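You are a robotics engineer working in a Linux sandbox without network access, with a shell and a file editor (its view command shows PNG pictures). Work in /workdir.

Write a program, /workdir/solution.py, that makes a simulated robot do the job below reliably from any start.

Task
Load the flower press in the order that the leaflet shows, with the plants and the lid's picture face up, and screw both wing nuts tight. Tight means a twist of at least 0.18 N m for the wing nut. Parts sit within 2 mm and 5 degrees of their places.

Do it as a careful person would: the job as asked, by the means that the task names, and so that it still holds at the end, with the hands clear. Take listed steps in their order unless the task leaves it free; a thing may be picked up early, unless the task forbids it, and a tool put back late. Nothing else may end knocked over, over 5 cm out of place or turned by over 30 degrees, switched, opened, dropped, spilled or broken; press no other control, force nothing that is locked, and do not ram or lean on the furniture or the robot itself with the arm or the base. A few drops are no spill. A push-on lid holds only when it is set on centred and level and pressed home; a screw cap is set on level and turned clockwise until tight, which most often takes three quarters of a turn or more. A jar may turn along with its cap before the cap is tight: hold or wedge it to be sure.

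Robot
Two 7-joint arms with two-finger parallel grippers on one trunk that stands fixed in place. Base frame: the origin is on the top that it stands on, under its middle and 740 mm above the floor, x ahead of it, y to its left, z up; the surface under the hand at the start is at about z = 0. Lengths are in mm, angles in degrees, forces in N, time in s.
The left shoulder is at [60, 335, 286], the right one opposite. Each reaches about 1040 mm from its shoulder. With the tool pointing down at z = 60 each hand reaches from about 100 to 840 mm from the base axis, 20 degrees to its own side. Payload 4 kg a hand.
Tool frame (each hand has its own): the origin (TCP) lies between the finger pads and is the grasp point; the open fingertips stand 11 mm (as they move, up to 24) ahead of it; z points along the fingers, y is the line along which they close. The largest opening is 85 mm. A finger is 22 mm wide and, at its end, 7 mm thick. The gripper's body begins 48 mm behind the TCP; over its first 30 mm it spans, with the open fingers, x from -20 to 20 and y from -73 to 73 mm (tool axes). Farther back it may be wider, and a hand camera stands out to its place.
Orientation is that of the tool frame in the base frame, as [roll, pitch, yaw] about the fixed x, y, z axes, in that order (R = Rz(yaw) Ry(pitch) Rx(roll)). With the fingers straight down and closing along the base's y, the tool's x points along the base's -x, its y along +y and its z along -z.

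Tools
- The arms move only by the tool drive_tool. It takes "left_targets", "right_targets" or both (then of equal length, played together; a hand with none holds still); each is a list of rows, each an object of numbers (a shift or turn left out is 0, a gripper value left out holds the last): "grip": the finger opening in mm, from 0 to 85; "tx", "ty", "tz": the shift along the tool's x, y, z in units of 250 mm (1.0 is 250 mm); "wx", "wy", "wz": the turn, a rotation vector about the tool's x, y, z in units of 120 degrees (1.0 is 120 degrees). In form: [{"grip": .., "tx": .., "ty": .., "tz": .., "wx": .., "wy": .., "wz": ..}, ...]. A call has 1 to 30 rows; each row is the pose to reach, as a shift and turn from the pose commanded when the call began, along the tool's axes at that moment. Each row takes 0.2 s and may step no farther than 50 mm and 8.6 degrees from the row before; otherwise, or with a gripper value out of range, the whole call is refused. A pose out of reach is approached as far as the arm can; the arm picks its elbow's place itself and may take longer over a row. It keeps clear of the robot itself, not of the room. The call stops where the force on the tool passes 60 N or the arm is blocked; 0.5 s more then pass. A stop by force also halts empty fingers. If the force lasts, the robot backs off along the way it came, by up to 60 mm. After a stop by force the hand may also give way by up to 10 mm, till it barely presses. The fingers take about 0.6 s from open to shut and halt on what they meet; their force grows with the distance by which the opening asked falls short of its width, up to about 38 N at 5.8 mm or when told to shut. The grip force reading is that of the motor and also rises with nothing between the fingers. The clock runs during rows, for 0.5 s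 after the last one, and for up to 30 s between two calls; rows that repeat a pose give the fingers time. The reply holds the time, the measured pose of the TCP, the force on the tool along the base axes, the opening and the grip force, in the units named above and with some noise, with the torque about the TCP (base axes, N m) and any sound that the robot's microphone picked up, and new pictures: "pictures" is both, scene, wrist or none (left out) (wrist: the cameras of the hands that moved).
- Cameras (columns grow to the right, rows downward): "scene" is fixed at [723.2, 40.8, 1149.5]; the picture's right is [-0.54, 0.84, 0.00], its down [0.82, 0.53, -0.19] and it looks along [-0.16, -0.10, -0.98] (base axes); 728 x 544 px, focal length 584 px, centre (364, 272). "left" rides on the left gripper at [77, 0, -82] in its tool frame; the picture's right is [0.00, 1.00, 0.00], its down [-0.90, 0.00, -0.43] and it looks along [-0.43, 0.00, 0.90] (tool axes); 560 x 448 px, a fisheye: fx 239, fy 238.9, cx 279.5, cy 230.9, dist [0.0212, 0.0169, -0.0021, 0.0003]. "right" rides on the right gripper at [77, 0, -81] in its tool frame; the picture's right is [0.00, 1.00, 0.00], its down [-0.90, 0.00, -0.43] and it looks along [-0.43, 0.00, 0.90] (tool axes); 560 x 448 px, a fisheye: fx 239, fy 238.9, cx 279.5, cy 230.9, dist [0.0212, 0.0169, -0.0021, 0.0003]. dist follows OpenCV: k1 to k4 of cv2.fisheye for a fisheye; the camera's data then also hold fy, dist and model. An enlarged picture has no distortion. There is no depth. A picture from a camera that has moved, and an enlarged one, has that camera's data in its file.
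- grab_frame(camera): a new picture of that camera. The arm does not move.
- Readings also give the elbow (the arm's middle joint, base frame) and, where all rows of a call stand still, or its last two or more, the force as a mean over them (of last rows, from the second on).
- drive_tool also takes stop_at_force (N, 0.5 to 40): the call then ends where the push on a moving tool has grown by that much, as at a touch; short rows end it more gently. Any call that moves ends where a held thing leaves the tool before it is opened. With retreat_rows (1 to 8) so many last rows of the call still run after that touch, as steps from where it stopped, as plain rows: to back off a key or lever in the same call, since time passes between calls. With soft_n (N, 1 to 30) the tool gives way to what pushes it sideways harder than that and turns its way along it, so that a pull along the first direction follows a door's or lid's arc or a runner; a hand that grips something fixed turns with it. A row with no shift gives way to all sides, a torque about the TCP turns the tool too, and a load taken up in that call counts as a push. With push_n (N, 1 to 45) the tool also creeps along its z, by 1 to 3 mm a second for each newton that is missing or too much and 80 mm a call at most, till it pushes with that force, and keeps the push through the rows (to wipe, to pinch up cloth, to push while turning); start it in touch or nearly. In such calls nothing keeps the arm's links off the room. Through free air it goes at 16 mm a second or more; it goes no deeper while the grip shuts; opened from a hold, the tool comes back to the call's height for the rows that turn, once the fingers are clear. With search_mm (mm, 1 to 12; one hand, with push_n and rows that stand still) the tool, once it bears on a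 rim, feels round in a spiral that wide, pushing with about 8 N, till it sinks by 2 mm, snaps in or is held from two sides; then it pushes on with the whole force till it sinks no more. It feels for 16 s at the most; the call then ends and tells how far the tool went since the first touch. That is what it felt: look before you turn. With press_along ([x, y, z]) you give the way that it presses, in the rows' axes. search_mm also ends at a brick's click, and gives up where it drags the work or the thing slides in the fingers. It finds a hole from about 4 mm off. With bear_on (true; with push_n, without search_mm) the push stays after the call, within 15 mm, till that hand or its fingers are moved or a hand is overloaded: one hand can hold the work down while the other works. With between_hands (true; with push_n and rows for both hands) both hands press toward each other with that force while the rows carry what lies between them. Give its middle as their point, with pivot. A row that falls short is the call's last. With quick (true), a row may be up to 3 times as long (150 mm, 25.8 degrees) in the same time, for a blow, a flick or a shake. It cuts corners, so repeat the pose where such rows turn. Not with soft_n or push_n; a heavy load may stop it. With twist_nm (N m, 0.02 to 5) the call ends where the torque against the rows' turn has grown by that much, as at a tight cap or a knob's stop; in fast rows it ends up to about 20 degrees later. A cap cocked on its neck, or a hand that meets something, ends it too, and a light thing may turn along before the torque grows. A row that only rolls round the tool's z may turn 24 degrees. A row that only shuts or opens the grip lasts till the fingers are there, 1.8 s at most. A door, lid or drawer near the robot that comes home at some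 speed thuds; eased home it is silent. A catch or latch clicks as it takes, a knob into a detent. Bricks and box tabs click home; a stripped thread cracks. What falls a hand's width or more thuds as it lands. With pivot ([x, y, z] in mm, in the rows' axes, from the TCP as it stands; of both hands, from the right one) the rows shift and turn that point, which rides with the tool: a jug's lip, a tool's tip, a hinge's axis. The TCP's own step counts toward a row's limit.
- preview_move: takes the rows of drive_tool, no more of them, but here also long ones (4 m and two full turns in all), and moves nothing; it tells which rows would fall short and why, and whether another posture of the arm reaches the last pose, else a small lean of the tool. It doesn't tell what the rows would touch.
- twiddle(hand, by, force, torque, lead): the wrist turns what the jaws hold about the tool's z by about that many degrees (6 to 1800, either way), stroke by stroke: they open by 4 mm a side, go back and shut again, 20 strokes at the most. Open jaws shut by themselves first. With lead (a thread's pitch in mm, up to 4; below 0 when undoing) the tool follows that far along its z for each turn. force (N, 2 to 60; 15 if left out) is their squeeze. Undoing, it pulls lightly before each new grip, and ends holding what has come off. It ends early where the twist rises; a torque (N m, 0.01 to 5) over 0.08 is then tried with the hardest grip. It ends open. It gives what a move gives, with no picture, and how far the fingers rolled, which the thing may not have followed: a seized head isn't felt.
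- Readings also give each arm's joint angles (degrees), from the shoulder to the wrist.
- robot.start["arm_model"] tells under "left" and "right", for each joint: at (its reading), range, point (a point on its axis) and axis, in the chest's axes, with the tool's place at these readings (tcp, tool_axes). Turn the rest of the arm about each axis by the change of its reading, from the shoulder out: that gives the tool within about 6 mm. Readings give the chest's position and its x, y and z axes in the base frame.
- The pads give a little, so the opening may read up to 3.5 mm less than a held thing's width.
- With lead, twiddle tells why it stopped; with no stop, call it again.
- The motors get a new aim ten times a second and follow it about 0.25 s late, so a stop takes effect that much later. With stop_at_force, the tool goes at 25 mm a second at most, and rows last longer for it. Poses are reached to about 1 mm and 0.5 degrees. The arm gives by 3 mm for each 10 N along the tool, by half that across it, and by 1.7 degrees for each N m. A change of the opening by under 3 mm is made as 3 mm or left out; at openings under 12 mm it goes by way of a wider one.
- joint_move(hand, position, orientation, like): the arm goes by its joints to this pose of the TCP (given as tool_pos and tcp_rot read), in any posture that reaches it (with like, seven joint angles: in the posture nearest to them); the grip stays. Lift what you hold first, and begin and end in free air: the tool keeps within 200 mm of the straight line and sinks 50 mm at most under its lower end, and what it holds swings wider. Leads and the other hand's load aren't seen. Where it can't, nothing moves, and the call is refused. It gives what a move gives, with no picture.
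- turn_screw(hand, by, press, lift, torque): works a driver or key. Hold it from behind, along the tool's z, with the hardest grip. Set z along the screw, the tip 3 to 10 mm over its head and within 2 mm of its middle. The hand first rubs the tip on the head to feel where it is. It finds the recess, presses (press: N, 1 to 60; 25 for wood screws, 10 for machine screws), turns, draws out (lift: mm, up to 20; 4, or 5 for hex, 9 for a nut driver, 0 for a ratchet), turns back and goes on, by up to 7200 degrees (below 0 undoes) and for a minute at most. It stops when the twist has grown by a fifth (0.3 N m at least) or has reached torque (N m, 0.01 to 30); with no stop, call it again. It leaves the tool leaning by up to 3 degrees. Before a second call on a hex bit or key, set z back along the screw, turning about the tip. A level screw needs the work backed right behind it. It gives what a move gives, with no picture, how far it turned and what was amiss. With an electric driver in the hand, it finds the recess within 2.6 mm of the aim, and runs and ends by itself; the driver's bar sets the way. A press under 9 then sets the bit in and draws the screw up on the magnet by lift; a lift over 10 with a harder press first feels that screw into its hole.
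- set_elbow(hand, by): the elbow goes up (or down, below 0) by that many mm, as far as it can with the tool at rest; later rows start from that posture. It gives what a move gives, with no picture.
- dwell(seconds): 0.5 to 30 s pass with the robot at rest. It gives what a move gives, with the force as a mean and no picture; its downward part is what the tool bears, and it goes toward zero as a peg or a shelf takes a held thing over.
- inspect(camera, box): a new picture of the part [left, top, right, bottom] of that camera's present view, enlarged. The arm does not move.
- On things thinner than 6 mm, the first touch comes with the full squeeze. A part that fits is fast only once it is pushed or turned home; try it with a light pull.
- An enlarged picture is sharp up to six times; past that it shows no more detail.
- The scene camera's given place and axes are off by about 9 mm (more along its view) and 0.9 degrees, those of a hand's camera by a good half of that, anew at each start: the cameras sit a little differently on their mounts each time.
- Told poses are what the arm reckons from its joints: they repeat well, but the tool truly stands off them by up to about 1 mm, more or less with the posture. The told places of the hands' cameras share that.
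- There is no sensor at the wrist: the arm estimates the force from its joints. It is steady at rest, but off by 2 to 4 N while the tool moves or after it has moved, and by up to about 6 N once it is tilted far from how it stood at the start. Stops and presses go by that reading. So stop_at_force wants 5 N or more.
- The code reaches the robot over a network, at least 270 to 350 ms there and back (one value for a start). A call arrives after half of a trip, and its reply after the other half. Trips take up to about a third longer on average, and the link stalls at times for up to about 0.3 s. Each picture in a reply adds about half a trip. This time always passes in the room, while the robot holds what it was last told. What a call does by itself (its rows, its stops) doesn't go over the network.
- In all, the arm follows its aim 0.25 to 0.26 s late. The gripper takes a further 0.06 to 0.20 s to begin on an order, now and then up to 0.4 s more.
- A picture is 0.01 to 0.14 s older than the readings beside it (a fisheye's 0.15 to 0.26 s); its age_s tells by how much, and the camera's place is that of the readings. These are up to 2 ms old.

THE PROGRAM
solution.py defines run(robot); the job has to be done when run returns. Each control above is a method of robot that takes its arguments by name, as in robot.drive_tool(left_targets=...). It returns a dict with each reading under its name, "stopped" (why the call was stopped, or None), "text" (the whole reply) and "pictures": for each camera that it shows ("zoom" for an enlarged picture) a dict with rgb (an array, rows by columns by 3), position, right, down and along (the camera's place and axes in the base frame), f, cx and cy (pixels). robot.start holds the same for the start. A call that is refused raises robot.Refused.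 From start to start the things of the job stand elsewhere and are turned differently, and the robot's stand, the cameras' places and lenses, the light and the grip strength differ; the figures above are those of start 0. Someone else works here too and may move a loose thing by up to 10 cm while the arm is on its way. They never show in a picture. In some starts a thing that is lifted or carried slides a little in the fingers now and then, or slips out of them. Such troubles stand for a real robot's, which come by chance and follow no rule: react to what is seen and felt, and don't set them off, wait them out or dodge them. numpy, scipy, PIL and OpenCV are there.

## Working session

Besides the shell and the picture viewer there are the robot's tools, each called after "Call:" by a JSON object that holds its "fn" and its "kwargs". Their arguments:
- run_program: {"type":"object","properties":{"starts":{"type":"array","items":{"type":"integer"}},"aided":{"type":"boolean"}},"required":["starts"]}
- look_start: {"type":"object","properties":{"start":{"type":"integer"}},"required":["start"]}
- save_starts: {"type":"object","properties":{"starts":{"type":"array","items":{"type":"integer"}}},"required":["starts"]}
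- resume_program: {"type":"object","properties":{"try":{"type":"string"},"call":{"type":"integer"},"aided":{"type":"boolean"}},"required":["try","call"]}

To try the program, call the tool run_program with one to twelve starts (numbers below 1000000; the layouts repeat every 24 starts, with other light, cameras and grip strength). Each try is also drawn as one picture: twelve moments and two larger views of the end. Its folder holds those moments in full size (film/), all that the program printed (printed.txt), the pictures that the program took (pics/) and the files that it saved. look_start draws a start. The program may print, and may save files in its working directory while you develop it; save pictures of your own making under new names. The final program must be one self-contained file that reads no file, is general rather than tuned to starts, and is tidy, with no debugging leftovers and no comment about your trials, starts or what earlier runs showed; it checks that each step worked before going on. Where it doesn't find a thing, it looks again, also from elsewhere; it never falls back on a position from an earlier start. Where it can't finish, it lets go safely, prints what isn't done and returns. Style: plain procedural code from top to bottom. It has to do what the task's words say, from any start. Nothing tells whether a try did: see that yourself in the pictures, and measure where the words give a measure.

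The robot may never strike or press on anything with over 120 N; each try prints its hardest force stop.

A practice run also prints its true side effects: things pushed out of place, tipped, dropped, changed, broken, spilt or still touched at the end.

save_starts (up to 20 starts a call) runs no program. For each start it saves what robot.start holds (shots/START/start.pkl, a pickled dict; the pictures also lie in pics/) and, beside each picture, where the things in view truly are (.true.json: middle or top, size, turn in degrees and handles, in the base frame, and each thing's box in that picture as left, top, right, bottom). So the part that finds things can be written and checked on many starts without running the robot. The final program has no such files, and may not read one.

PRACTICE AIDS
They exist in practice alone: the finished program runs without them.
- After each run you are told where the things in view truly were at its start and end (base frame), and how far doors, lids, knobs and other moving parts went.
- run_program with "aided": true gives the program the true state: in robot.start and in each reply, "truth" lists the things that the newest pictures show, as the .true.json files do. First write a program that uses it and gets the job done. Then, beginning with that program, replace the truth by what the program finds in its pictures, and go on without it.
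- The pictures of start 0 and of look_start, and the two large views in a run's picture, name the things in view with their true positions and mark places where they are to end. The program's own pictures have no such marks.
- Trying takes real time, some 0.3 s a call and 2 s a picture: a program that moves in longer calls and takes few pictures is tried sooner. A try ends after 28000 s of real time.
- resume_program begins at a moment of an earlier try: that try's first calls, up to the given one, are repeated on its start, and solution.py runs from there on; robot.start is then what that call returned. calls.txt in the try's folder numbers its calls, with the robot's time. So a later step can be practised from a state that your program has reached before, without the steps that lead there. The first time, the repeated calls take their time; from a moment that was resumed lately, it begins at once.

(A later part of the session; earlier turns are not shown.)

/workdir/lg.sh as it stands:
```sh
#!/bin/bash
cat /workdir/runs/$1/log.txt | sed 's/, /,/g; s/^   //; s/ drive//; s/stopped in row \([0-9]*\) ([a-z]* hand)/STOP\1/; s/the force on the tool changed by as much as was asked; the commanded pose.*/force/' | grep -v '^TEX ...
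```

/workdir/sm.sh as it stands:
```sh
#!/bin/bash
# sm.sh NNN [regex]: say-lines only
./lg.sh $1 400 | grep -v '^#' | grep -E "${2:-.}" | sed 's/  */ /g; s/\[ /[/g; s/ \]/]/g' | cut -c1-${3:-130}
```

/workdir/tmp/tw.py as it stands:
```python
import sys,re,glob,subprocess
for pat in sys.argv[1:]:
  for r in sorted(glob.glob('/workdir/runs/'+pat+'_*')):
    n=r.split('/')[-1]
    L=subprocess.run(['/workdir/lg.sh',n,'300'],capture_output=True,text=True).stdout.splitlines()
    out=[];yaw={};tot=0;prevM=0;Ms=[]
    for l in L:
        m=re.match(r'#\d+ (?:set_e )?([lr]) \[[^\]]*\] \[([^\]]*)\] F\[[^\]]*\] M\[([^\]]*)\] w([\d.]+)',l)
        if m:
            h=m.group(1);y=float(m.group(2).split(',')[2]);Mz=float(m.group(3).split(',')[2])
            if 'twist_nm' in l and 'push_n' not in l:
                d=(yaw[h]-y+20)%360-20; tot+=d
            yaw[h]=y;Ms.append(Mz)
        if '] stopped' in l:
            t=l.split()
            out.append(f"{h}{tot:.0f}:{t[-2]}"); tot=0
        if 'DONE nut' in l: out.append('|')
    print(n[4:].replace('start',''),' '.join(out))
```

Call:
{"fn": "run_program", "kwargs": {"starts": [118,124,125,126,127,128,129,130,131,132,133,134]}}

```text
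start 118: the program ran to its end; ended at 1735 s after 916 calls; force stops 0; side effects: none; picture: runs/043_start118/film.png
truly, at the start (base frame, mm): flower press base middle [461.0, 22.0, 30.0], turned 81.0 degrees; corrugated card middle [464.0, -263.0, 20.0], turned 90.0 degrees; daisy sheet middle [628.0, -263.0, 20.0], turned 90.0 degrees; blotter middle [382.0, -263.0, 20.0], turned 90.0 degrees; corrugated card middle [628.0, 263.0, 20.0], turned 90.0 degrees; fern sheet middle [464.0, 263.0, 20.0], turned 90.0 degrees; blotter middle [546.0, 263.0, 20.0], turned 90.0 degrees; corrugated card middle [546.0, -263.0, 20.0], turned 90.0 degrees; press lid middle [404.0, 273.0, 22.0], turned 90.0 degrees; brass washer middle [590.0, -396.0, 20.0], turned 90.0 degrees; brass washer middle [590.0, 396.0, 20.0], turned 90.0 degrees; wing nut middle [453.0, -450.0, 7.0], turned 110.0 degrees; wing nut middle [433.0, 426.0, 7.0], turned 20.0 degrees; fern sheet board middle [505.0, 290.0, 11.0], turned 90.0 degrees; flower press leaflet middle [224.0, 12.0, 133.0], turned 89.0 degrees; daisy sheet board middle [505.0, -290.0, 11.0], turned 90.0 degrees
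truly, at the end (base frame, mm): flower press base middle [465.0, 20.0, 30.0], turned 78.0 degrees; corrugated card middle [465.0, 20.0, 16.0], turned -102.0 degrees; daisy sheet middle [465.0, 19.0, 19.0], turned 78.0 degrees; blotter middle [465.0, 19.0, 22.0], turned 78.0 degrees; corrugated card middle [466.0, 19.0, 36.0], turned 78.0 degrees; fern sheet middle [466.0, 20.0, 29.0], turned 78.0 degrees; blotter middle [465.0, 19.0, 32.0], turned 78.0 degrees; corrugated card middle [465.0, 19.0, 26.0], turned 78.0 degrees; press lid middle [466.0, 19.0, 44.0], turned 78.0 degrees; brass washer middle [449.0, -61.0, 51.0], turned 89.0 degrees; brass washer middle [482.0, 100.0, 51.0], turned 82.0 degrees; wing nut middle [448.0, -61.0, 62.0], turned -158.0 degrees; wing nut middle [482.0, 100.0, 62.0], turned 75.0 degrees; fern sheet board middle [505.0, 290.0, 11.0], turned 90.0 degrees; daisy sheet board middle [505.0, -290.0, 11.0], turned 90.0 degrees
The press is loaded and both wing nuts are tight.

start 124: the program ran to its end; ended at 1528 s after 810 calls; force stops 0; side effects: none; picture: runs/043_start124/film.png
truly, at the start (base frame, mm): flower press base middle [464.0, 75.0, 30.0], turned 78.0 degrees; corrugated card middle [423.0, -233.0, 20.0], turned 91.0 degrees; daisy sheet middle [587.0, -229.0, 20.0], turned 91.0 degrees; blotter middle [341.0, -234.0, 20.0], turned 91.0 degrees; corrugated card middle [578.0, 313.0, 20.0], turned 90.0 degrees; fern sheet middle [414.0, 313.0, 20.0], turned 90.0 degrees; blotter middle [496.0, 313.0, 20.0], turned 90.0 degrees; corrugated card middle [505.0, -231.0, 20.0], turned 91.0 degrees; press lid middle [260.0, 360.0, 17.0], turned 152.0 degrees; brass washer middle [552.0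, -363.0, 20.0], turned 91.0 degrees; brass washer middle [540.0, 446.0, 20.0], turned 90.0 degrees; wing nut middle [521.0, -375.0, 16.0], turned -82.0 degrees; wing nut middle [385.0, 476.0, 9.0], turned 6.0 degrees; fern sheet board middle [455.0, 340.0, 11.0], turned 90.0 degrees; daisy sheet board middle [465.0, -259.0, 11.0], turned 91.0 degrees; flower press leaflet middle [174.0, 4.0, 133.0], turned 93.0 degrees
truly, at the end (base frame, mm): flower press base middle [442.0, 80.0, 30.0], turned 77.0 degrees; corrugated card middle [442.0, 80.0, 26.0], turned 77.0 degrees; daisy sheet middle [441.0, 80.0, 19.0], turned 77.0 degrees; blotter middle [441.0, 80.0, 22.0], turned 77.0 degrees; corrugated card middle [442.0, 79.0, 36.0], turned 77.0 degrees; fern sheet middle [441.0, 80.0, 29.0], turned 77.0 degrees; blotter middle [442.0, 80.0, 32.0], turned 77.0 degrees; corrugated card middle [442.0, 80.0, 16.0], turned 77.0 degrees; press lid middle [442.0, 80.0, 44.0], turned 77.0 degrees; brass washer middle [424.0, 0.0, 51.0], turned 93.0 degrees; brass washer middle [460.0, 159.0, 51.0], turned 97.0 degrees; wing nut middle [423.0, 0.0, 62.0], turned 21.0 degrees; wing nut middle [460.0, 160.0, 62.0], turned 85.0 degrees; fern sheet board middle [455.0, 340.0, 11.0], turned 90.0 degrees; daisy sheet board middle [465.0, -259.0, 11.0], turned 91.0 degrees
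The press is loaded and both wing nuts are tight.

start 125: the program ran to its end; ended at 1447 s after 791 calls; force stops 0; side effects: none; picture: runs/043_start125/film.png
truly, at the start (base frame, mm): flower press base middle [460.0, -13.0, 30.0], turned 59.0 degrees; corrugated card middle [473.0, -270.0, 20.0], turned 94.0 degrees; daisy sheet middle [637.0, -260.0, 20.0], turned 94.0 degrees; blotter middle [391.0, -275.0, 20.0], turned 94.0 degrees; corrugated card middle [632.0, 272.0, 20.0], turned 91.0 degrees; fern sheet middle [468.0, 269.0, 20.0], turned 91.0 degrees; blotter middle [550.0, 270.0, 20.0], turned 91.0 degrees; corrugated card middle [555.0, -265.0, 20.0], turned 94.0 degrees; press lid middle [318.0, 299.0, 18.0], turned -13.0 degrees; brass washer middle [607.0, -395.0, 20.0], turned 94.0 degrees; brass washer middle [591.0, 404.0, 20.0], turned 91.0 degrees; wing nut middle [569.0, -421.0, 16.0], turned 76.0 degrees; wing nut middle [497.0, 417.0, 15.0], turned 93.0 degrees; fern sheet board middle [508.0, 296.0, 11.0], turned 91.0 degrees; flower press leaflet middle [212.0, 14.0, 133.0], turned 96.0 degrees; daisy sheet board middle [516.0, -295.0, 11.0], turned 94.0 degrees
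truly, at the end (base frame, mm): flower press base middle [460.0, -13.0, 30.0], turned 57.0 degrees; corrugated card middle [459.0, -14.0, 16.0], turned 58.0 degrees; daisy sheet middle [459.0, -14.0, 19.0], turned 57.0 degrees; blotter middle [459.0, -14.0, 22.0], turned 57.0 degrees; corrugated card middle [459.0, -14.0, 36.0], turned 57.0 degrees; fern sheet middle [459.0, -14.0, 29.0], turned 57.0 degrees; blotter middle [459.0, -14.0, 32.0], turned 56.0 degrees; corrugated card middle [459.0, -13.0, 26.0], turned 57.0 degrees; press lid middle [459.0, -14.0, 44.0], turned -123.0 degrees; brass washer middle [415.0, -83.0, 51.0], turned 93.0 degrees; brass washer middle [504.0, 56.0, 51.0], turned 89.0 degrees; wing nut middle [415.0, -82.0, 62.0], turned -143.0 degrees; wing nut middle [504.0, 55.0, 62.0], turned 74.0 degrees; fern sheet board middle [508.0, 297.0, 11.0], turned 91.0 degrees; daisy sheet board middle [516.0, -294.0, 11.0], turned 94.0 degrees
The press is loaded and both wing nuts are tight.

start 126: the program ran to its end; ended at 1512 s after 807 calls; force stops 0; side effects: none; picture: runs/043_start126/film.png
truly, at the start (base frame, mm): flower press base middle [445.0, -56.0, 30.0], turned 70.0 degrees; corrugated card middle [424.0, -327.0, 20.0], turned 96.0 degrees; daisy sheet middle [587.0, -309.0, 20.0], turned 96.0 degrees; blotter middle [342.0, -336.0, 20.0], turned 96.0 degrees; corrugated card middle [578.0, 213.0, 20.0], turned 90.0 degrees; fern sheet middle [414.0, 213.0, 20.0], turned 90.0 degrees; blotter middle [496.0, 213.0, 20.0], turned 90.0 degrees; corrugated card middle [505.0, -318.0, 20.0], turned 96.0 degrees; press lid middle [332.0, 213.0, 24.0], turned 90.0 degrees; brass washer middle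 [563.0, -446.0, 20.0], turned 96.0 degrees; brass washer middle [540.0, 346.0, 20.0], turned 90.0 degrees; wing nut middle [497.0, -473.0, 15.0], turned -76.0 degrees; wing nut middle [424.0, 359.0, 16.0], turned -97.0 degrees; daisy sheet board middle [467.0, -350.0, 11.0], turned 96.0 degrees; fern sheet board middle [455.0, 240.0, 11.0], turned 90.0 degrees; flower press leaflet middle [180.0, -32.0, 133.0], turned 89.0 degrees
truly, at the end (base frame, mm): flower press base middle [422.0, -48.0, 30.0], turned 68.0 degrees; corrugated card middle [422.0, -49.0, 16.0], turned 68.0 degrees; daisy sheet middle [422.0, -49.0, 19.0], turned 68.0 degrees; blotter middle [422.0, -49.0, 22.0], turned 68.0 degrees; corrugated card middle [421.0, -47.0, 36.0], turned 68.0 degrees; fern sheet middle [421.0, -48.0, 29.0], turned 67.0 degrees; blotter middle [422.0, -48.0, 32.0], turned 67.0 degrees; corrugated card middle [422.0, -49.0, 26.0], turned 67.0 degrees; press lid middle [421.0, -47.0, 44.0], turned 68.0 degrees; brass washer middle [391.0, -124.0, 51.0], turned 97.0 degrees; brass washer middle [453.0, 28.0, 51.0], turned 88.0 degrees; wing nut middle [391.0, -124.0, 62.0], turned -150.0 degrees; wing nut middle [453.0, 28.0, 62.0], turned 75.0 degrees; daisy sheet board middle [469.0, -354.0, 11.0], turned 97.0 degrees; fern sheet board middle [455.0, 240.0, 11.0], turned 90.0 degrees
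The press is loaded and both wing nuts are tight.

start 127: the program ran to its end; ended at 1396 s after 754 calls; force stops 0; side effects: none; picture: runs/043_start127/film.png
truly, at the start (base frame, mm): flower press base middle [442.0, 71.0, 30.0], turned 108.0 degrees; corrugated card middle [422.0, -234.0, 20.0], turned 88.0 degrees; daisy sheet middle [586.0, -240.0, 20.0], turned 88.0 degrees; blotter middle [340.0, -231.0, 20.0], turned 88.0 degrees; corrugated card middle [578.0, 313.0, 20.0], turned 90.0 degrees; fern sheet middle [414.0, 313.0, 20.0], turned 90.0 degrees; blotter middle [496.0, 313.0, 20.0], turned 90.0 degrees; corrugated card middle [504.0, -237.0, 20.0], turned 88.0 degrees; press lid middle [253.0, 367.0, 17.0], turned -19.0 degrees; brass washer middle [544.0, -371.0, 20.0], turned 88.0 degrees; brass washer middle [540.0, 446.0, 20.0], turned 90.0 degrees; wing nut middle [469.0, -369.0, 19.0], turned 178.0 degrees; wing nut middle [387.0, 458.0, 15.0], turned -147.0 degrees; fern sheet board middle [455.0, 340.0, 11.0], turned 90.0 degrees; daisy sheet board middle [462.0, -263.0, 11.0], turned 88.0 degrees; flower press leaflet middle [170.0, 32.0, 133.0], turned 90.0 degrees
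truly, at the end (base frame, mm): flower press base middle [442.0, 72.0, 30.0], turned 107.0 degrees; corrugated card middle [442.0, 73.0, 16.0], turned 107.0 degrees; daisy sheet middle [441.0, 73.0, 19.0], turned 107.0 degrees; blotter middle [442.0, 73.0, 22.0], turned 107.0 degrees; corrugated card middle [441.0, 72.0, 36.0], turned 107.0 degrees; fern sheet middle [441.0, 72.0, 29.0], turned 107.0 degrees; blotter middle [442.0, 73.0, 32.0], turned 107.0 degrees; corrugated card middle [442.0, 72.0, 26.0], turned 107.0 degrees; press lid middle [441.0, 72.0, 44.0], turned -73.0 degrees; brass washer middle [466.0, -6.0, 51.0], turned 85.0 degrees; brass washer middle [417.0, 150.0, 51.0], turned 88.0 degrees; wing nut middle [466.0, -6.0, 62.0], turned 34.0 degrees; wing nut middle [417.0, 151.0, 62.0], turned 74.0 degrees; fern sheet board middle [455.0, 340.0, 11.0], turned 90.0 degrees; daisy sheet board middle [462.0, -263.0, 11.0], turned 88.0 degrees
The press is loaded and both wing nuts are tight.

start 128: the program ran to its end; ended at 1286 s after 684 calls; force stops 0; side effects: none; picture: runs/043_start128/film.png
truly, at the start (base frame, mm): flower press base middle [466.0, -3.0, 30.0], turned 115.0 degrees; corrugated card middle [468.0, -292.0, 20.0], turned 92.0 degrees; daisy sheet middle [632.0, -287.0, 20.0], turned 92.0 degrees; blotter middle [386.0, -295.0, 20.0], turned 92.0 degrees; corrugated card middle [631.0, 260.0, 20.0], turned 88.0 degrees; fern sheet middle [467.0, 266.0, 20.0], turned 88.0 degrees; blotter middle [549.0, 263.0, 20.0], turned 88.0 degrees; corrugated card middle [550.0, -290.0, 20.0], turned 92.0 degrees; press lid middle [396.0, 267.0, 24.0], turned 88.0 degrees; brass washer middle [598.0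, -421.0, 20.0], turned 92.0 degrees; brass washer middle [598.0, 394.0, 20.0], turned 88.0 degrees; wing nut middle [549.0, -420.0, 16.0], turned 41.0 degrees; wing nut middle [432.0, 415.0, 15.0], turned -21.0 degrees; fern sheet board middle [509.0, 291.0, 11.0], turned 88.0 degrees; flower press leaflet middle [214.0, -42.0, 133.0], turned 90.0 degrees; daisy sheet board middle [510.0, -318.0, 11.0], turned 92.0 degrees
truly, at the end (base frame, mm): flower press base middle [470.0, -2.0, 30.0], turned 113.0 degrees; corrugated card middle [471.0, -2.0, 16.0], turned 112.0 degrees; daisy sheet middle [470.0, -1.0, 19.0], turned 112.0 degrees; blotter middle [472.0, -2.0, 22.0], turned 113.0 degrees; corrugated card middle [471.0, -1.0, 36.0], turned 113.0 degrees; fern sheet middle [470.0, -2.0, 29.0], turned 113.0 degrees; blotter middle [471.0, -2.0, 32.0], turned 112.0 degrees; corrugated card middle [471.0, -2.0, 26.0], turned 113.0 degrees; press lid middle [471.0, -1.0, 44.0], turned 113.0 degrees; brass washer middle [502.0, -77.0, 51.0], turned 89.0 degrees; brass washer middle [440.0, 74.0, 51.0], turned 84.0 degrees; wing nut middle [502.0, -77.0, 62.0], turned -142.0 degrees; wing nut middle [439.0, 74.0, 62.0], turned 73.0 degrees; daisy sheet board middle [510.0, -318.0, 11.0], turned 92.0 degrees; fern sheet board middle [509.0, 291.0, 11.0], turned 88.0 degrees
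The press is loaded and both wing nuts are tight.

start 129: the program ran to its end; ended at 1468 s after 777 calls; force stops 0; side effects: none; picture: runs/043_start129/film.png
truly, at the start (base frame, mm): flower press base middle [480.0, -22.0, 30.0], turned 91.0 degrees; corrugated card middle [464.0, -263.0, 20.0], turned 90.0 degrees; daisy sheet middle [628.0, -263.0, 20.0], turned 90.0 degrees; blotter middle [382.0, -263.0, 20.0], turned 90.0 degrees; corrugated card middle [633.0, 265.0, 20.0], turned 93.0 degrees; fern sheet middle [469.0, 257.0, 20.0], turned 93.0 degrees; blotter middle [551.0, 261.0, 20.0], turned 93.0 degrees; corrugated card middle [546.0, -263.0, 20.0], turned 90.0 degrees; press lid middle [402.0, 205.0, 24.0], turned -97.0 degrees; brass washer middle [590.0, -396.0, 20.0], turned 90.0 degrees; brass washer middle [589.0, 396.0, 20.0], turned 93.0 degrees; wing nut middle [481.0, -398.0, 16.0], turned 33.0 degrees; wing nut middle [492.0, 407.0, 16.0], turned 101.0 degrees; fern sheet board middle [509.0, 286.0, 11.0], turned 93.0 degrees; flower press leaflet middle [211.0, 39.0, 133.0], turned 85.0 degrees; daisy sheet board middle [505.0, -290.0, 11.0], turned 90.0 degrees
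truly, at the end (base frame, mm): flower press base middle [488.0, -23.0, 30.0], turned 87.0 degrees; corrugated card middle [488.0, -24.0, 16.0], turned 87.0 degrees; daisy sheet middle [488.0, -24.0, 19.0], turned 87.0 degrees; blotter middle [488.0, -23.0, 22.0], turned -93.0 degrees; corrugated card middle [487.0, -23.0, 36.0], turned 87.0 degrees; fern sheet middle [488.0, -23.0, 29.0], turned -93.0 degrees; blotter middle [488.0, -23.0, 32.0], turned 87.0 degrees; corrugated card middle [488.0, -23.0, 26.0], turned 87.0 degrees; press lid middle [487.0, -23.0, 44.0], turned -93.0 degrees; brass washer middle [483.0, -105.0, 51.0], turned 86.0 degrees; brass washer middle [491.0, 59.0, 51.0], turned 90.0 degrees; wing nut middle [484.0, -105.0, 62.0], turned 26.0 degrees; wing nut middle [492.0, 59.0, 62.0], turned 66.0 degrees; fern sheet board middle [509.0, 287.0, 11.0], turned 93.0 degrees; daisy sheet board middle [508.0, -289.0, 11.0], turned 90.0 degrees
The press is loaded and both wing nuts are tight.

start 130: the program ran to its end; ended at 1413 s after 742 calls; force stops 0; side effects: none; picture: runs/043_start130/film.png
truly, at the start (base frame, mm): flower press base middle [443.0, -34.0, 30.0], turned 84.0 degrees; corrugated card middle [415.0, -304.0, 20.0], turned 88.0 degrees; daisy sheet middle [579.0, -309.0, 20.0], turned 88.0 degrees; blotter middle [333.0, -301.0, 20.0], turned 88.0 degrees; corrugated card middle [585.0, 229.0, 20.0], turned 94.0 degrees; fern sheet middle [421.0, 217.0, 20.0], turned 94.0 degrees; blotter middle [503.0, 223.0, 20.0], turned 94.0 degrees; corrugated card middle [497.0, -307.0, 20.0], turned 88.0 degrees; press lid middle [340.0, 211.0, 24.0], turned 94.0 degrees; brass washer middle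 [537.0, -441.0, 20.0], turned 88.0 degrees; brass washer middle [538.0, 359.0, 20.0], turned 94.0 degrees; wing nut middle [462.0, -438.0, 19.0], turned 178.0 degrees; wing nut middle [461.0, 384.0, 8.0], turned 74.0 degrees; daisy sheet board middle [456.0, -332.0, 11.0], turned 88.0 degrees; fern sheet board middle [460.0, 247.0, 11.0], turned 94.0 degrees; flower press leaflet middle [168.0, -48.0, 133.0], turned 90.0 degrees
truly, at the end (base frame, mm): flower press base middle [445.0, -34.0, 30.0], turned 83.0 degrees; corrugated card middle [444.0, -34.0, 16.0], turned 83.0 degrees; daisy sheet middle [445.0, -34.0, 19.0], turned 83.0 degrees; blotter middle [445.0, -34.0, 22.0], turned 83.0 degrees; corrugated card middle [444.0, -34.0, 35.0], turned 83.0 degrees; fern sheet middle [445.0, -34.0, 29.0], turned 83.0 degrees; blotter middle [445.0, -34.0, 32.0], turned 83.0 degrees; corrugated card middle [444.0, -34.0, 26.0], turned 83.0 degrees; press lid middle [444.0, -34.0, 43.0], turned 83.0 degrees; brass washer middle [434.0, -115.0, 51.0], turned 84.0 degrees; brass washer middle [454.0, 47.0, 51.0], turned 98.0 degrees; wing nut middle [434.0, -115.0, 62.0], turned 0.0 degrees; wing nut middle [455.0, 48.0, 62.0], turned 35.0 degrees; daisy sheet board middle [456.0, -332.0, 11.0], turned 88.0 degrees; fern sheet board middle [460.0, 247.0, 11.0], turned 94.0 degrees
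The press is loaded and both wing nuts are tight.

start 131: the program ran to its end; ended at 1424 s after 755 calls; force stops 0; side effects: none; picture: runs/043_start131/film.png
truly, at the start (base frame, mm): flower press base middle [468.0, 36.0, 30.0], turned 68.0 degrees; corrugated card middle [425.0, -227.0, 20.0], turned 92.0 degrees; daisy sheet middle [589.0, -222.0, 20.0], turned 92.0 degrees; blotter middle [344.0, -230.0, 20.0], turned 92.0 degrees; corrugated card middle [576.0, 311.0, 20.0], turned 89.0 degrees; fern sheet middle [412.0, 314.0, 20.0], turned 89.0 degrees; blotter middle [494.0, 313.0, 20.0], turned 89.0 degrees; corrugated card middle [507.0, -224.0, 20.0], turned 92.0 degrees; press lid middle [255.0, 354.0, 17.0], turned 27.0 degrees; brass washer middle [556.0, -356.0, 20.0], turned 92.0 degrees; brass washer middle [540.0, 445.0, 20.0], turned 89.0 degrees; wing nut middle [508.0, -355.0, 16.0], turned 96.0 degrees; wing nut middle [479.0, 445.0, 15.0], turned 29.0 degrees; daisy sheet board middle [467.0, -253.0, 11.0], turned 92.0 degrees; fern sheet board middle [453.0, 340.0, 11.0], turned 89.0 degrees; flower press leaflet middle [163.0, 30.0, 133.0], turned 88.0 degrees
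truly, at the end (base frame, mm): flower press base middle [471.0, 35.0, 30.0], turned 65.0 degrees; corrugated card middle [471.0, 35.0, 26.0], turned 65.0 degrees; daisy sheet middle [470.0, 34.0, 19.0], turned 65.0 degrees; blotter middle [470.0, 35.0, 22.0], turned 65.0 degrees; corrugated card middle [471.0, 34.0, 36.0], turned 66.0 degrees; fern sheet middle [471.0, 34.0, 29.0], turned 65.0 degrees; blotter middle [471.0, 34.0, 32.0], turned 64.0 degrees; corrugated card middle [471.0, 34.0, 16.0], turned 65.0 degrees; press lid middle [471.0, 34.0, 44.0], turned -114.0 degrees; brass washer middle [437.0, -41.0, 51.0], turned 92.0 degrees; brass washer middle [504.0, 109.0, 51.0], turned 87.0 degrees; wing nut middle [437.0, -40.0, 62.0], turned -140.0 degrees; wing nut middle [505.0, 109.0, 62.0], turned -105.0 degrees; fern sheet board middle [449.0, 342.0, 11.0], turned 89.0 degrees; daisy sheet board middle [467.0, -253.0, 11.0], turned 92.0 degrees
The press is loaded and both wing nuts are tight.

start 132: the program ran to its end; ended at 1353 s after 701 calls; force stops 0; side effects: none; picture: runs/043_start132/film.png
truly, at the start (base frame, mm): flower press base middle [480.0, -43.0, 30.0], turned 84.0 degrees; corrugated card middle [424.0, -319.0, 20.0], turned 91.0 degrees; daisy sheet middle [588.0, -314.0, 20.0], turned 91.0 degrees; blotter middle [342.0, -321.0, 20.0], turned 91.0 degrees; corrugated card middle [581.0, 214.0, 20.0], turned 90.0 degrees; fern sheet middle [417.0, 216.0, 20.0], turned 90.0 degrees; blotter middle [499.0, 215.0, 20.0], turned 90.0 degrees; corrugated card middle [506.0, -316.0, 20.0], turned 91.0 degrees; press lid middle [261.0, 247.0, 17.0], turned 22.0 degrees; brass washer middle [553.0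, -448.0, 20.0], turned 91.0 degrees; brass washer middle [544.0, 348.0, 20.0], turned 90.0 degrees; wing nut middle [425.0, -497.0, 6.0], turned -11.0 degrees; wing nut middle [416.0, 356.0, 15.0], turned -92.0 degrees; fern sheet board middle [458.0, 242.0, 11.0], turned 90.0 degrees; daisy sheet board middle [466.0, -344.0, 11.0], turned 91.0 degrees; flower press leaflet middle [171.0, -49.0, 133.0], turned 94.0 degrees
truly, at the end (base frame, mm): flower press base middle [483.0, -44.0, 30.0], turned 83.0 degrees; corrugated card middle [483.0, -45.0, 26.0], turned 83.0 degrees; daisy sheet middle [483.0, -45.0, 19.0], turned 83.0 degrees; blotter middle [483.0, -45.0, 22.0], turned 84.0 degrees; corrugated card middle [484.0, -44.0, 36.0], turned 83.0 degrees; fern sheet middle [483.0, -44.0, 29.0], turned 84.0 degrees; blotter middle [483.0, -45.0, 32.0], turned 83.0 degrees; corrugated card middle [483.0, -45.0, 16.0], turned 83.0 degrees; press lid middle [484.0, -45.0, 44.0], turned -97.0 degrees; brass washer middle [474.0, -126.0, 51.0], turned 88.0 degrees; brass washer middle [493.0, 37.0, 51.0], turned 86.0 degrees; wing nut middle [474.0, -126.0, 62.0], turned 28.0 degrees; wing nut middle [493.0, 37.0, 62.0], turned 77.0 degrees; daisy sheet board middle [466.0, -344.0, 11.0], turned 91.0 degrees; fern sheet board middle [458.0, 242.0, 11.0], turned 90.0 degrees
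The press is loaded and both wing nuts are tight.

start 133: the program ran to its end; ended at 1348 s after 722 calls; force stops 0; side effects: none; picture: runs/043_start133/film.png
truly, at the start (base frame, mm): flower press base middle [498.0, 7.0, 30.0], turned 114.0 degrees; corrugated card middle [476.0, -255.0, 20.0], turned 85.0 degrees; daisy sheet middle [639.0, -270.0, 20.0], turned 85.0 degrees; blotter middle [394.0, -247.0, 20.0], turned 85.0 degrees; corrugated card middle [625.0, 294.0, 20.0], turned 90.0 degrees; fern sheet middle [461.0, 293.0, 20.0], turned 90.0 degrees; blotter middle [543.0, 293.0, 20.0], turned 90.0 degrees; corrugated card middle [557.0, -262.0, 20.0], turned 85.0 degrees; press lid middle [327.0, 323.0, 19.0], turned 167.0 degrees; brass washer middle [589.0, -399.0, 20.0], turned 85.0 degrees; brass washer middle [586.0, 427.0, 20.0], turned 90.0 degrees; wing nut middle [536.0, -401.0, 16.0], turned 56.0 degrees; wing nut middle [553.0, 422.0, 15.0], turned -56.0 degrees; flower press leaflet middle [220.0, -40.0, 133.0], turned 89.0 degrees; daisy sheet board middle [514.0, -285.0, 11.0], turned 85.0 degrees; fern sheet board middle [501.0, 320.0, 11.0], turned 90.0 degrees
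truly, at the end (base frame, mm): flower press base middle [499.0, 6.0, 30.0], turned 111.0 degrees; corrugated card middle [499.0, 7.0, 16.0], turned 111.0 degrees; daisy sheet middle [499.0, 6.0, 19.0], turned 111.0 degrees; blotter middle [499.0, 6.0, 22.0], turned 111.0 degrees; corrugated card middle [498.0, 6.0, 36.0], turned 111.0 degrees; fern sheet middle [498.0, 6.0, 29.0], turned 111.0 degrees; blotter middle [499.0, 6.0, 32.0], turned 111.0 degrees; corrugated card middle [499.0, 6.0, 26.0], turned 111.0 degrees; press lid middle [498.0, 6.0, 44.0], turned 111.0 degrees; brass washer middle [528.0, -70.0, 51.0], turned 80.0 degrees; brass washer middle [469.0, 83.0, 51.0], turned 102.0 degrees; wing nut middle [529.0, -70.0, 62.0], turned -140.0 degrees; wing nut middle [469.0, 83.0, 62.0], turned 74.0 degrees; fern sheet board middle [501.0, 320.0, 11.0], turned 90.0 degrees; daisy sheet board middle [514.0, -285.0, 11.0], turned 85.0 degrees
The press is loaded and both wing nuts are tight.

start 134: the program ran to its end; ended at 1503 s after 762 calls; force stops 0; side effects: none; picture: runs/043_start134/film.png
truly, at the start (base frame, mm): flower press base middle [453.0, 89.0, 30.0], turned 121.0 degrees; corrugated card middle [414.0, -220.0, 20.0], turned 91.0 degrees; daisy sheet middle [578.0, -217.0, 20.0], turned 91.0 degrees; blotter middle [332.0, -221.0, 20.0], turned 91.0 degrees; corrugated card middle [584.0, 325.0, 20.0], turned 91.0 degrees; fern sheet middle [420.0, 322.0, 20.0], turned 91.0 degrees; blotter middle [502.0, 323.0, 20.0], turned 91.0 degrees; corrugated card middle [496.0, -218.0, 20.0], turned 91.0 degrees; press lid middle [255.0, 333.0, 17.0], turned -15.0 degrees; brass washer middle [542.0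, -351.0, 20.0], turned 91.0 degrees; brass washer middle [543.0, 457.0, 20.0], turned 91.0 degrees; wing nut middle [606.0, -385.0, 6.0], turned -31.0 degrees; wing nut middle [500.0, 449.0, 15.0], turned 13.0 degrees; fern sheet board middle [460.0, 349.0, 11.0], turned 91.0 degrees; daisy sheet board middle [455.0, -246.0, 11.0], turned 91.0 degrees; flower press leaflet middle [168.0, 45.0, 133.0], turned 90.0 degrees
truly, at the end (base frame, mm): flower press base middle [455.0, 90.0, 30.0], turned 121.0 degrees; corrugated card middle [454.0, 90.0, 16.0], turned 120.0 degrees; daisy sheet middle [455.0, 90.0, 19.0], turned 121.0 degrees; blotter middle [455.0, 90.0, 22.0], turned 120.0 degrees; corrugated card middle [454.0, 90.0, 36.0], turned 121.0 degrees; blotter middle [454.0, 91.0, 32.0], turned 121.0 degrees; corrugated card middle [454.0, 90.0, 26.0], turned 120.0 degrees; press lid middle [454.0, 91.0, 44.0], turned -59.0 degrees; brass washer middle [497.0, 20.0, 51.0], turned 91.0 degrees; brass washer middle [413.0, 160.0, 51.0], turned 92.0 degrees; wing nut middle [497.0, 20.0, 62.0], turned -145.0 degrees; wing nut middle [412.0, 161.0, 62.0], turned 77.0 degrees; fern sheet board middle [460.0, 349.0, 11.0], turned 91.0 degrees; daisy sheet board middle [455.0, -246.0, 11.0], turned 91.0 degrees
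The press is loaded and both wing nuts are tight.
```

```bash
cd /workdir && cp -r parts tmp/parts_043 && python3 tmp/tw.py 043 | cut -c1-170 | head -40; ./sm.sh 043_start124 'press|Press' 120 | head -40
```

```text
118 l1859:0.6 | r856:0.0 r1143:0.7 | l92:0.74 r2:0.69 l2:0.75
124 l1782:0.24 l19:0.36 | r2006:0.71 | l126:0.25 l3:0.66 r2:0.68 l2:0.66
125 l1828:0.45 | r1994:0.52 | l116:0.55 r2:0.5 l2:0.62
126 l1826:0.52 | r1989:0.15 r6:1.03 | l115:0.84 r1:0.97 l1:1.05
127 l1884:0.55 | r2017:0.59 | l83:0.56 r3:0.74 l4:0.51
128 l1837:0.45 | r1994:0.59 | l112:0.63 r2:0.72 l2:0.49
129 l1765:0.15 l74:0.59 | r2005:0.79 | l39:0.05 l53:0.88 r1:0.84 l1:0.81
130 l2348:0.8 | r1962:0.19 r58:0.38 | l1:0.68 r16:0.43
131 l1794:0.27 l55:0.58 | r1893:0.0 r94:0.9 | l88:0.93 r2:0.95 l1:0.81
132 l1820:0.55 | r2009:0.69 | l125:0.67 r2:0.64 l2:0.65
133 l1818:0.39 | r1996:0.73 | l128:0.76 r1:0.74 l2:0.74
134 l1846:0.49 | r1968:0.34 | l98:0.9 r17:0.35 l1:0.81
[492 764s] press? [437.62 81.16 49.95] 1.0 0.12
[647 1139s] press? [440.27 78.79 49.64] 0.94 0.16
[731 1364s] press? [441.71 80.61 50.29] 0.93 0.17
[761 1426s] press? [442.94 78.7 49.43] 0.94 0.16
[761 1426s] press? [453.45 125.52 49.3] 0.42 0.87
[786 1477s] press? [441.46 79.93 50.22] 0.93 0.17
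```

View /workdir/runs/043_start134/film.png

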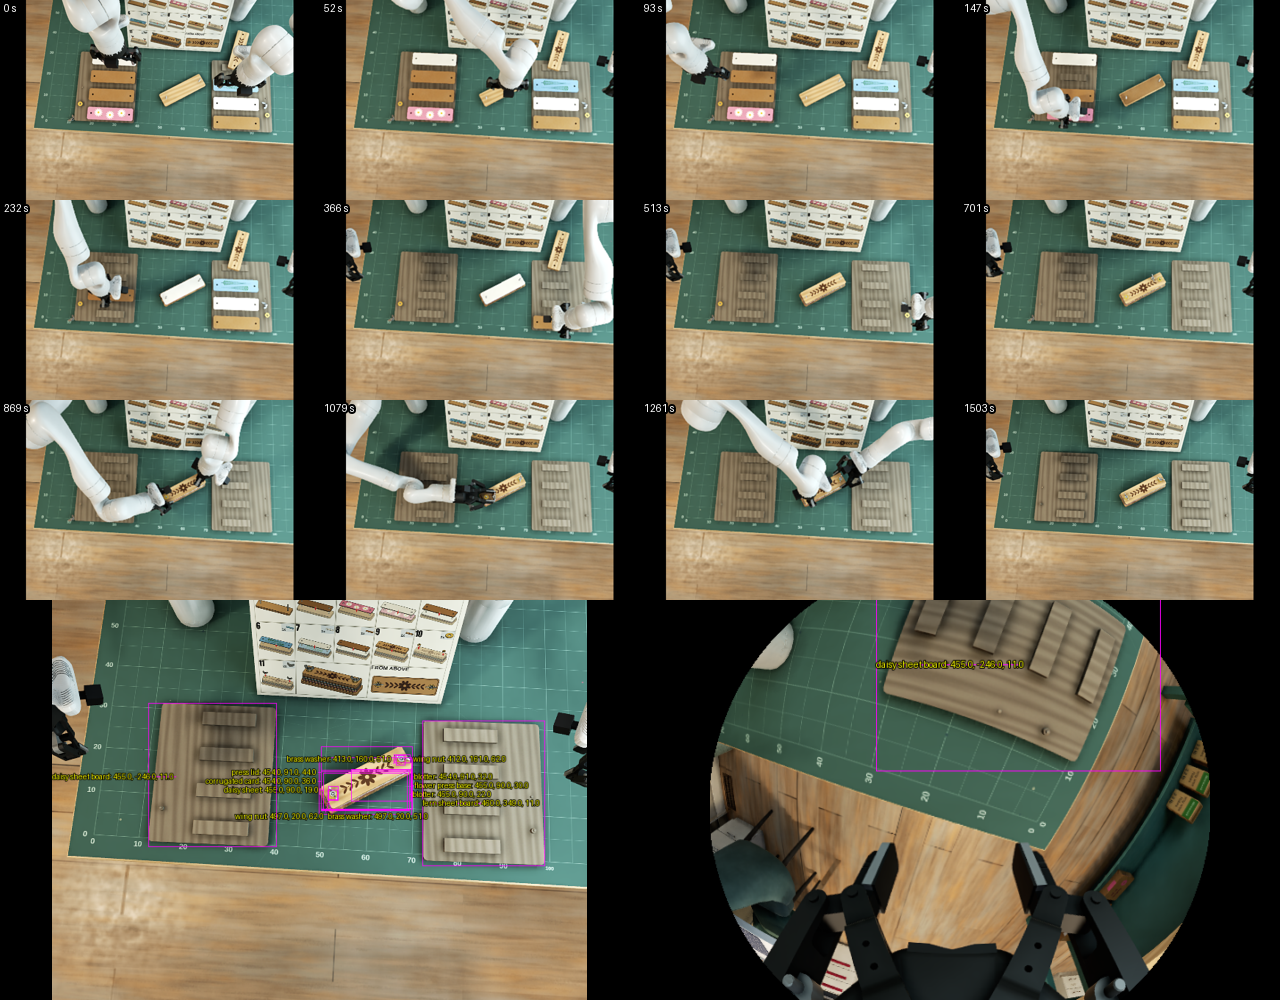

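```bash
cd /workdir && ./sm.sh 043_start124 '.' 130 | head -90
```

```text
[15 28s] cal left 6 [1.46 1.71 -5.83 -0.31 -0.1 -0.46] [463.77 74.9 14.] 78.29 0.43
[17 31s] bolt [0.33 -0.46 0.] 0.78
[19 34s] bolt [-0.59 -0.62 -0.] 0.83
[21 36s] bolt [-1.01 -0.18 -0.] 0.8
[23 38s] bolt [-0.19 0.1 0.] 0.82
[23 38s] rise 1.02 [[0.1,-0.27],[-0.22,0.18],[-0.05,0.01],[0.17,0.08]]
[36 65s] cal right 6 [1.24 -3.31 1.19 0.51 -0.12 -0.48] [464.13 75.14 14.] 78.51 0.58
[38 68s] bolt [1.54 -0.9 0.] 0.71
[40 71s] bolt [1.06 0.45 0.] 0.73
[42 73s] bolt [-0.73 -0.42 0.] 0.74
[44 75s] bolt [0.57 -1.16 0.] 0.78
[44 75s] rise 1.85 [[-0.22,-0.2],[0.46,-0.01],[-0.2,0.27],[-0.04,-0.06]]
[49 82s] plate card [506.28 -230.67 22.07] 91.76 2.7
[50 82s] plate card [423.8 -232.83 21.66] 91.63 0.7
[51 82s] plate daisy [588.9 -228.47 20.81] 91.91 2.54
[52 82s] plate blotter [341.62 -235.13 20.3] 91.54 0.62
[55 91s] close card [505.7 -230.67 21.74] 91.57 0.47 1.0
[55 91s] grasp [505.81 -238.68 35.08] 91.56 0.47 29.37
[59 98s] between 7.48 [0.17 -0.09 0.46] 0.98
[63 104s] bolt [-0.25 -1.11 0.] 0.77
[65 107s] bolt [0.37 -1.27 0.] 0.75
[65 107s] spacing 163.96
[68 107s] held card [7.12 0.87 13.11] [-0.08 -0.2 0.02] 1.0
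[71 114s] FAILED to thread card
[76 120s] plate blotter [494.3 313.04 22.68] 90.18 0.64
[77 120s] plate fern [412.78 313.83 21.22] 90.27 1.01
[78 120s] plate card [580.8 309.73 17.92] 92.92 4.92
[79 120s] plate card [426.01 -226.66 15.] 90.96 5.92
[81 136s] bolt [0.09 -0.55 0.] 0.62
[83 138s] beside 1 0.0
[85 141s] beside -1 1.0
[88 148s] bolt [-0.73 1.45 0.] 0.63
[93 159s] bolt [0.54 -0.56 0.] 0.65
[97 169s] shifted [-29.38 6.09 0.] [-29.9 6.2 0.]
[107 185s] plate card [502.92 74.84 3.99] 78.15 1.2
[110 193s] close card [502.66 74.71 3.93] 78.15 1.48 1.0
[110 193s] grasp [501.45 66.76 21.26] 78.15 1.48 -13.61
[113 204s] drag [502.66 74.71 3.93] [30.92 -6.49 -0.] [0.24 -0.11 -0.62]
[118 216s] close card [533.01 69.17 4.2] 78.18 0.63 1.0
[121 219s] close card [533.21 68.91 3.83] 78.17 0.38 1.0
[121 219s] grasp [531.66 61.01 21.16] 78.17 0.38 17.31
[128 230s] between 6.99 [0.38 -0.08 0.24] 1.0
[132 237s] bolt [0.57 0.27 0.] 0.77
[134 240s] bolt [-0.1 0.52 0.] 0.77
[134 240s] spacing 164.11
[137 240s] held card [7.59 0.8 15.65] [-0.01 -0.08 -0.3] 0.55
[145 253s] held card [7.75 0.58 15.72] [0.14 0.41 -0.26] 0.99
[145 253s] entered True
[145 253s] ends [52.74 50.7]
[149 260s] seated card card
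[150 260s] bolt [0.6 0.01 0.] 0.6
[151 260s] bolt [0.03 0.15 0.] 0.78
[156 267s] plate daisy [587.53 -228.37 22.72] 91.75 1.37
[157 267s] plate blotter [342. -234.8 21.66] 91.66 0.12
[160 276s] close daisy [587.75 -228.79 20.89] 91.56 0.31 1.0
[160 276s] grasp [588.04 -236.81 35.23] 91.56 0.31 60.0
[167 287s] between 6.4 [-0.09 -0.18 0.1] 1.0
[171 293s] bolt [0.04 0.1 0.] 0.77
[173 296s] bolt [0.22 -0.54 0.] 0.76
[173 296s] spacing 163.4
[176 296s] held daisy [7.85 0.8 13.58] [-1.43 -0.44 -0.58] 1.0
[184 309s] held daisy [7.99 0.56 13.43] [-1.27 -0.31 -0.47] 0.97
[184 309s] entered True
[184 309s] ends [52.15 51.87]
[188 315s] seated daisy daisy
[189 315s] bolt [0.48 -0.57 0.] 0.59
[190 315s] bolt [-0.04 -0.2 0.] 0.77
[193 320s] close blotter [342.1 -234.41 20.86] 91.56 0.59 1.0
[193 320s] grasp [342.46 -242.42 35.2] 91.56 0.59 30.31
[200 330s] between 5.87 [-0.15 -0.14 -0.01] 1.0
[204 337s] bolt [-0.23 -0.67 0.] 0.78
[206 340s] bolt [-0.13 -0.59 0.] 0.77
[206 340s] spacing 164.1
[209 340s] held blotter [7.26 0.79 13.48] [-2.25 0.01 -0.33] 0.99
[217 353s] held blotter [7.35 0.53 13.31] [-2.47 0.52 -0.27] 0.95
[217 353s] entered True
[217 353s] ends [53.43 51.92]
[221 359s] seated blotter blotter
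[222 359s] bolt [0.55 0.17 -0.] 0.58
[223 359s] bolt [0.18 0.32 0.] 0.72
[226 364s] close card [423.8 -232.6 21.7] 91.58 0.15 1.0
[226 364s] grasp [424.01 -240.63 35.04] 91.58 0.15 60.0
[232 374s] between 7.56 [0.13 -0.1 0.33] 1.0
[236 380s] bolt [0.02 -0.11 0.] 0.75
[238 383s] bolt [0.31 0.27 0.] 0.74
[238 383s] spacing 164.43
[241 383s] held card [7.91 0.81 12.78] [-0.23 0.18 -0.5] 0.94
[248 394s] held card [7.95 0.52 12.54] [-0.47 0.72 -0.42] 0.98
[248 394s] entered True
[248 394s] ends [52.57 51.09]
```

```bash
cd /workdir && ./sm.sh 043_start126 '.' 130 | head -110
```

```text
TEXT right hand out of reach,approached as far as the arm can: row 1
[16 30s] cal left 5 [1.59 1.62 8.13 -0.08 0.32 0.04] [445.04 -55.96 14.] 69.99 0.25
[18 33s] bolt [-0.46 0.42 0.] 0.69
[20 36s] bolt [-0.24 -0.14 0.] 0.76
[22 38s] bolt [-0.29 0.12 0.] 0.75
[24 40s] bolt [-0.12 0.46 0.] 0.73
[24 40s] rise 0.14 [[-0.27,0.19],[0.04,-0.28],[0.08,-0.11],[0.16,0.2]]
[37 67s] cal right 6 [2.15 -3.75 2.36 -0.44 0.24 -0.29] [445.19 -55.99 14.] 70.47 0.47
[39 70s] bolt [1.62 -0.94 0.] 0.69
[41 73s] bolt [0.93 0.29 0.] 0.69
[43 75s] bolt [-0.07 0.24 0.] 0.71
[45 77s] bolt [0.13 -0.5 0.] 0.76
[45 77s] rise 1.2 [[0.21,-0.6],[0.28,-0.11],[0.04,0.59],[-0.53,0.12]]
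[50 83s] plate card [505.37 -318.46 23.66] 96.52 1.58
[51 83s] plate card [423.91 -327.96 22.46] 96.51 0.16
[52 83s] plate daisy [587.06 -309.17 22.41] 96.53 2.23
[53 83s] plate blotter [342.54 -337.16 21.02] 96.55 0.24
[56 93s] close card [424.07 -327.79 22.19] 96.47 0.42 1.0
[56 93s] grasp [424.88 -335.73 35.55] 96.47 0.42 28.51
[60 99s] between 6.33 [-0.04 -0.01 -0.51] 1.0
[64 105s] bolt [-0.22 -0.6 0.] 0.77
[66 108s] bolt [0.28 -0.66 0.] 0.76
[66 108s] spacing 164.11
[69 108s] held card [8.44 0.42 13.63] [0.19 -0.08 -0.02] 0.97
[73 115s] held card [8.53 0.22 13.73] [0.34 0.07 0.02] 0.9
[73 115s] entered True
[73 115s] ends [52.39 51.62]
[77 121s] seated card card
[78 121s] bolt [0.28 -0.23 -0.] 0.6
[79 121s] bolt [0.19 0.51 0.] 0.76
[82 126s] close daisy [586.8 -309.77 21.13] 96.47 0.4 1.0
[82 126s] grasp [587.6 -317.73 35.48] 96.47 0.4 30.67
[87 134s] between 6.42 [0.57 -0.12 0.11] 1.0
[91 140s] bolt [-0.05 0.25 0.] 0.75
[93 143s] bolt [0.19 -0.35 0.] 0.75
[93 143s] spacing 163.52
[96 143s] held daisy [8.06 0.42 14.54] [0.16 -0.1 -0.15] 1.0
[104 155s] held daisy [8.12 0.12 14.41] [-0.22 -0. -0.09] 0.97
[104 155s] entered True
[104 155s] ends [52.6 52.04]
[108 162s] seated daisy daisy
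[109 162s] bolt [0.44 -0.55 0.] 0.61
[110 162s] bolt [0.16 -0.06 0.] 0.74
[113 167s] close blotter [342.49 -336.81 21.05] 96.46 1.25 1.0
[113 167s] grasp [343.08 -344.81 35.39] 96.46 1.25 60.0
[120 177s] between 6.03 [0.31 0.25 -0.11] 1.0
[124 184s] bolt [0.02 -0.41 0.] 0.77
[126 187s] bolt [0.25 -0.26 0.] 0.76
[126 187s] spacing 164.21
[129 187s] held blotter [8.48 0.39 14.21] [-0.04 0.04 -0.28] 0.94
[137 199s] held blotter [8.56 0.17 14.29] [0.08 0.21 -0.22] 0.97
[137 199s] entered True
[137 199s] ends [51.15 50.83]
[141 205s] seated blotter blotter
[142 205s] bolt [0.4 -0.15 0.] 0.61
[143 205s] bolt [0.12 0.32 0.] 0.75
[146 210s] close card [505.38 -318.75 21.88] 96.44 0.76 1.0
[146 210s] grasp [506.1 -326.74 35.22] 96.44 0.76 60.0
[150 216s] between 7.69 [0.38 -0.15 0.32] 0.96
[154 222s] bolt [0.23 0.03 0.] 0.74
[156 225s] bolt [-0.03 -0.05 0.] 0.75
[156 225s] spacing 163.84
[159 225s] held card [7.8 0.43 13.33] [0.16 -0.3 -0.13] 0.99
[167 237s] held card [7.9 0.1 13.39] [-0.45 -0.19 -0.09] 0.94
[167 237s] entered True
[167 237s] ends [52. 52.25]
[171 243s] seated card card
[172 243s] bolt [0.32 -0.12 0.] 0.61
[173 243s] bolt [0.3 0.15 -0.] 0.75
[184 263s] plate blotter [495.68 213.24 21.63] 89.79 0.44
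[185 263s] plate fern [413.58 213.15 20.89] 89.85 0.15
[186 263s] plate card [577.88 212.93 23.24] 89.74 1.15
[187 263s] plate lid [331.72 213.47 29.53] 89.97 0.09
[191 274s] close fern [413.99 213.42 20.89] 89.86 0.44 1.0
[191 274s] grasp [414.1 221.49 35.2] 90.14 0.44 30.42
[195 281s] between 6.33 [0.16 -0.1 0.44] 1.0
[199 287s] bolt [-0.2 1.16 0.] 0.74
[201 290s] bolt [-0.64 1.5 0.] 0.71
[201 290s] spacing 163.83
[204 290s] held fern [7.44 -0.35 14.09] [0.67 -0.31 0.05] 1.0
[212 302s] held fern [7.57 -0.7 13.96] [-0.33 -0.29 0.12] 0.96
[212 302s] entered True
[212 302s] ends [51.6 51.55]
[216 308s] seated fern fern
[217 308s] bolt [-0.2 -0.03 0.] 0.74
[218 308s] bolt [0.45 -0.67 0.] 0.7
[221 313s] close blotter [496.23 212.67 21.59] 89.8 1.09 1.0
[221 313s] grasp [496. 220.73 35.9] 90.2 1.09 30.87
[225 320s] between 5.74 [0.13 0.67 -0.12] 1.0
[229 326s] bolt [-0.04 0.13 0.] 0.75
[231 329s] bolt [-0.11 0.5 0.] 0.74
[231 329s] spacing 163.68
[234 329s] held blotter [7.59 -0.33 14.36] [-0.5 -0.42 0.01] 1.0
[237 336s] FAILED to thread blotter
[242 341s] plate fern [444.14 -56.34 31.09] 69.99 2.84
[243 341s] plate card [574.99 192.15 28.84] 93.74 7.24
[245 358s] bolt [-0.09 -0.4 0.] 0.57
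[247 360s] beside 1 0.0
[249 362s] beside -1 1.0
[251 365s] bolt [0.09 -0.24 0.] 0.56
[256 375s] bolt [0.62 -0.47 0.] 0.59
[260 386s] shifted [-28.17 10.3 0.] [-27.7 10.2 0.]
[270 401s] plate blotter [497.07 -73.08 2.44] 69.78 1.53
[271 401s] plate fern [415.78 -45.53 31.48] 69.69 1.44
[275 414s] close blotter [497.64 -73.6 3.09] 70.1 1.06 1.0
[275 414s] grasp [495.23 -81.25 21.43] 70.1 1.06 2.67
[278 425s] drag [497.64 -73.6 3.09] [14.44 -5.23 -0.] [-0.14 1.1 -0.67]
[283 435s] close blotter [508.62 -75.51 3.47] 70.15 0.12 1.0
[286 439s] close blotter [508.77 -75.84 3.2] 70.13 0.68 1.0
[286 439s] grasp [505.84 -83.32 21.53] 70.13 0.68 13.06
```

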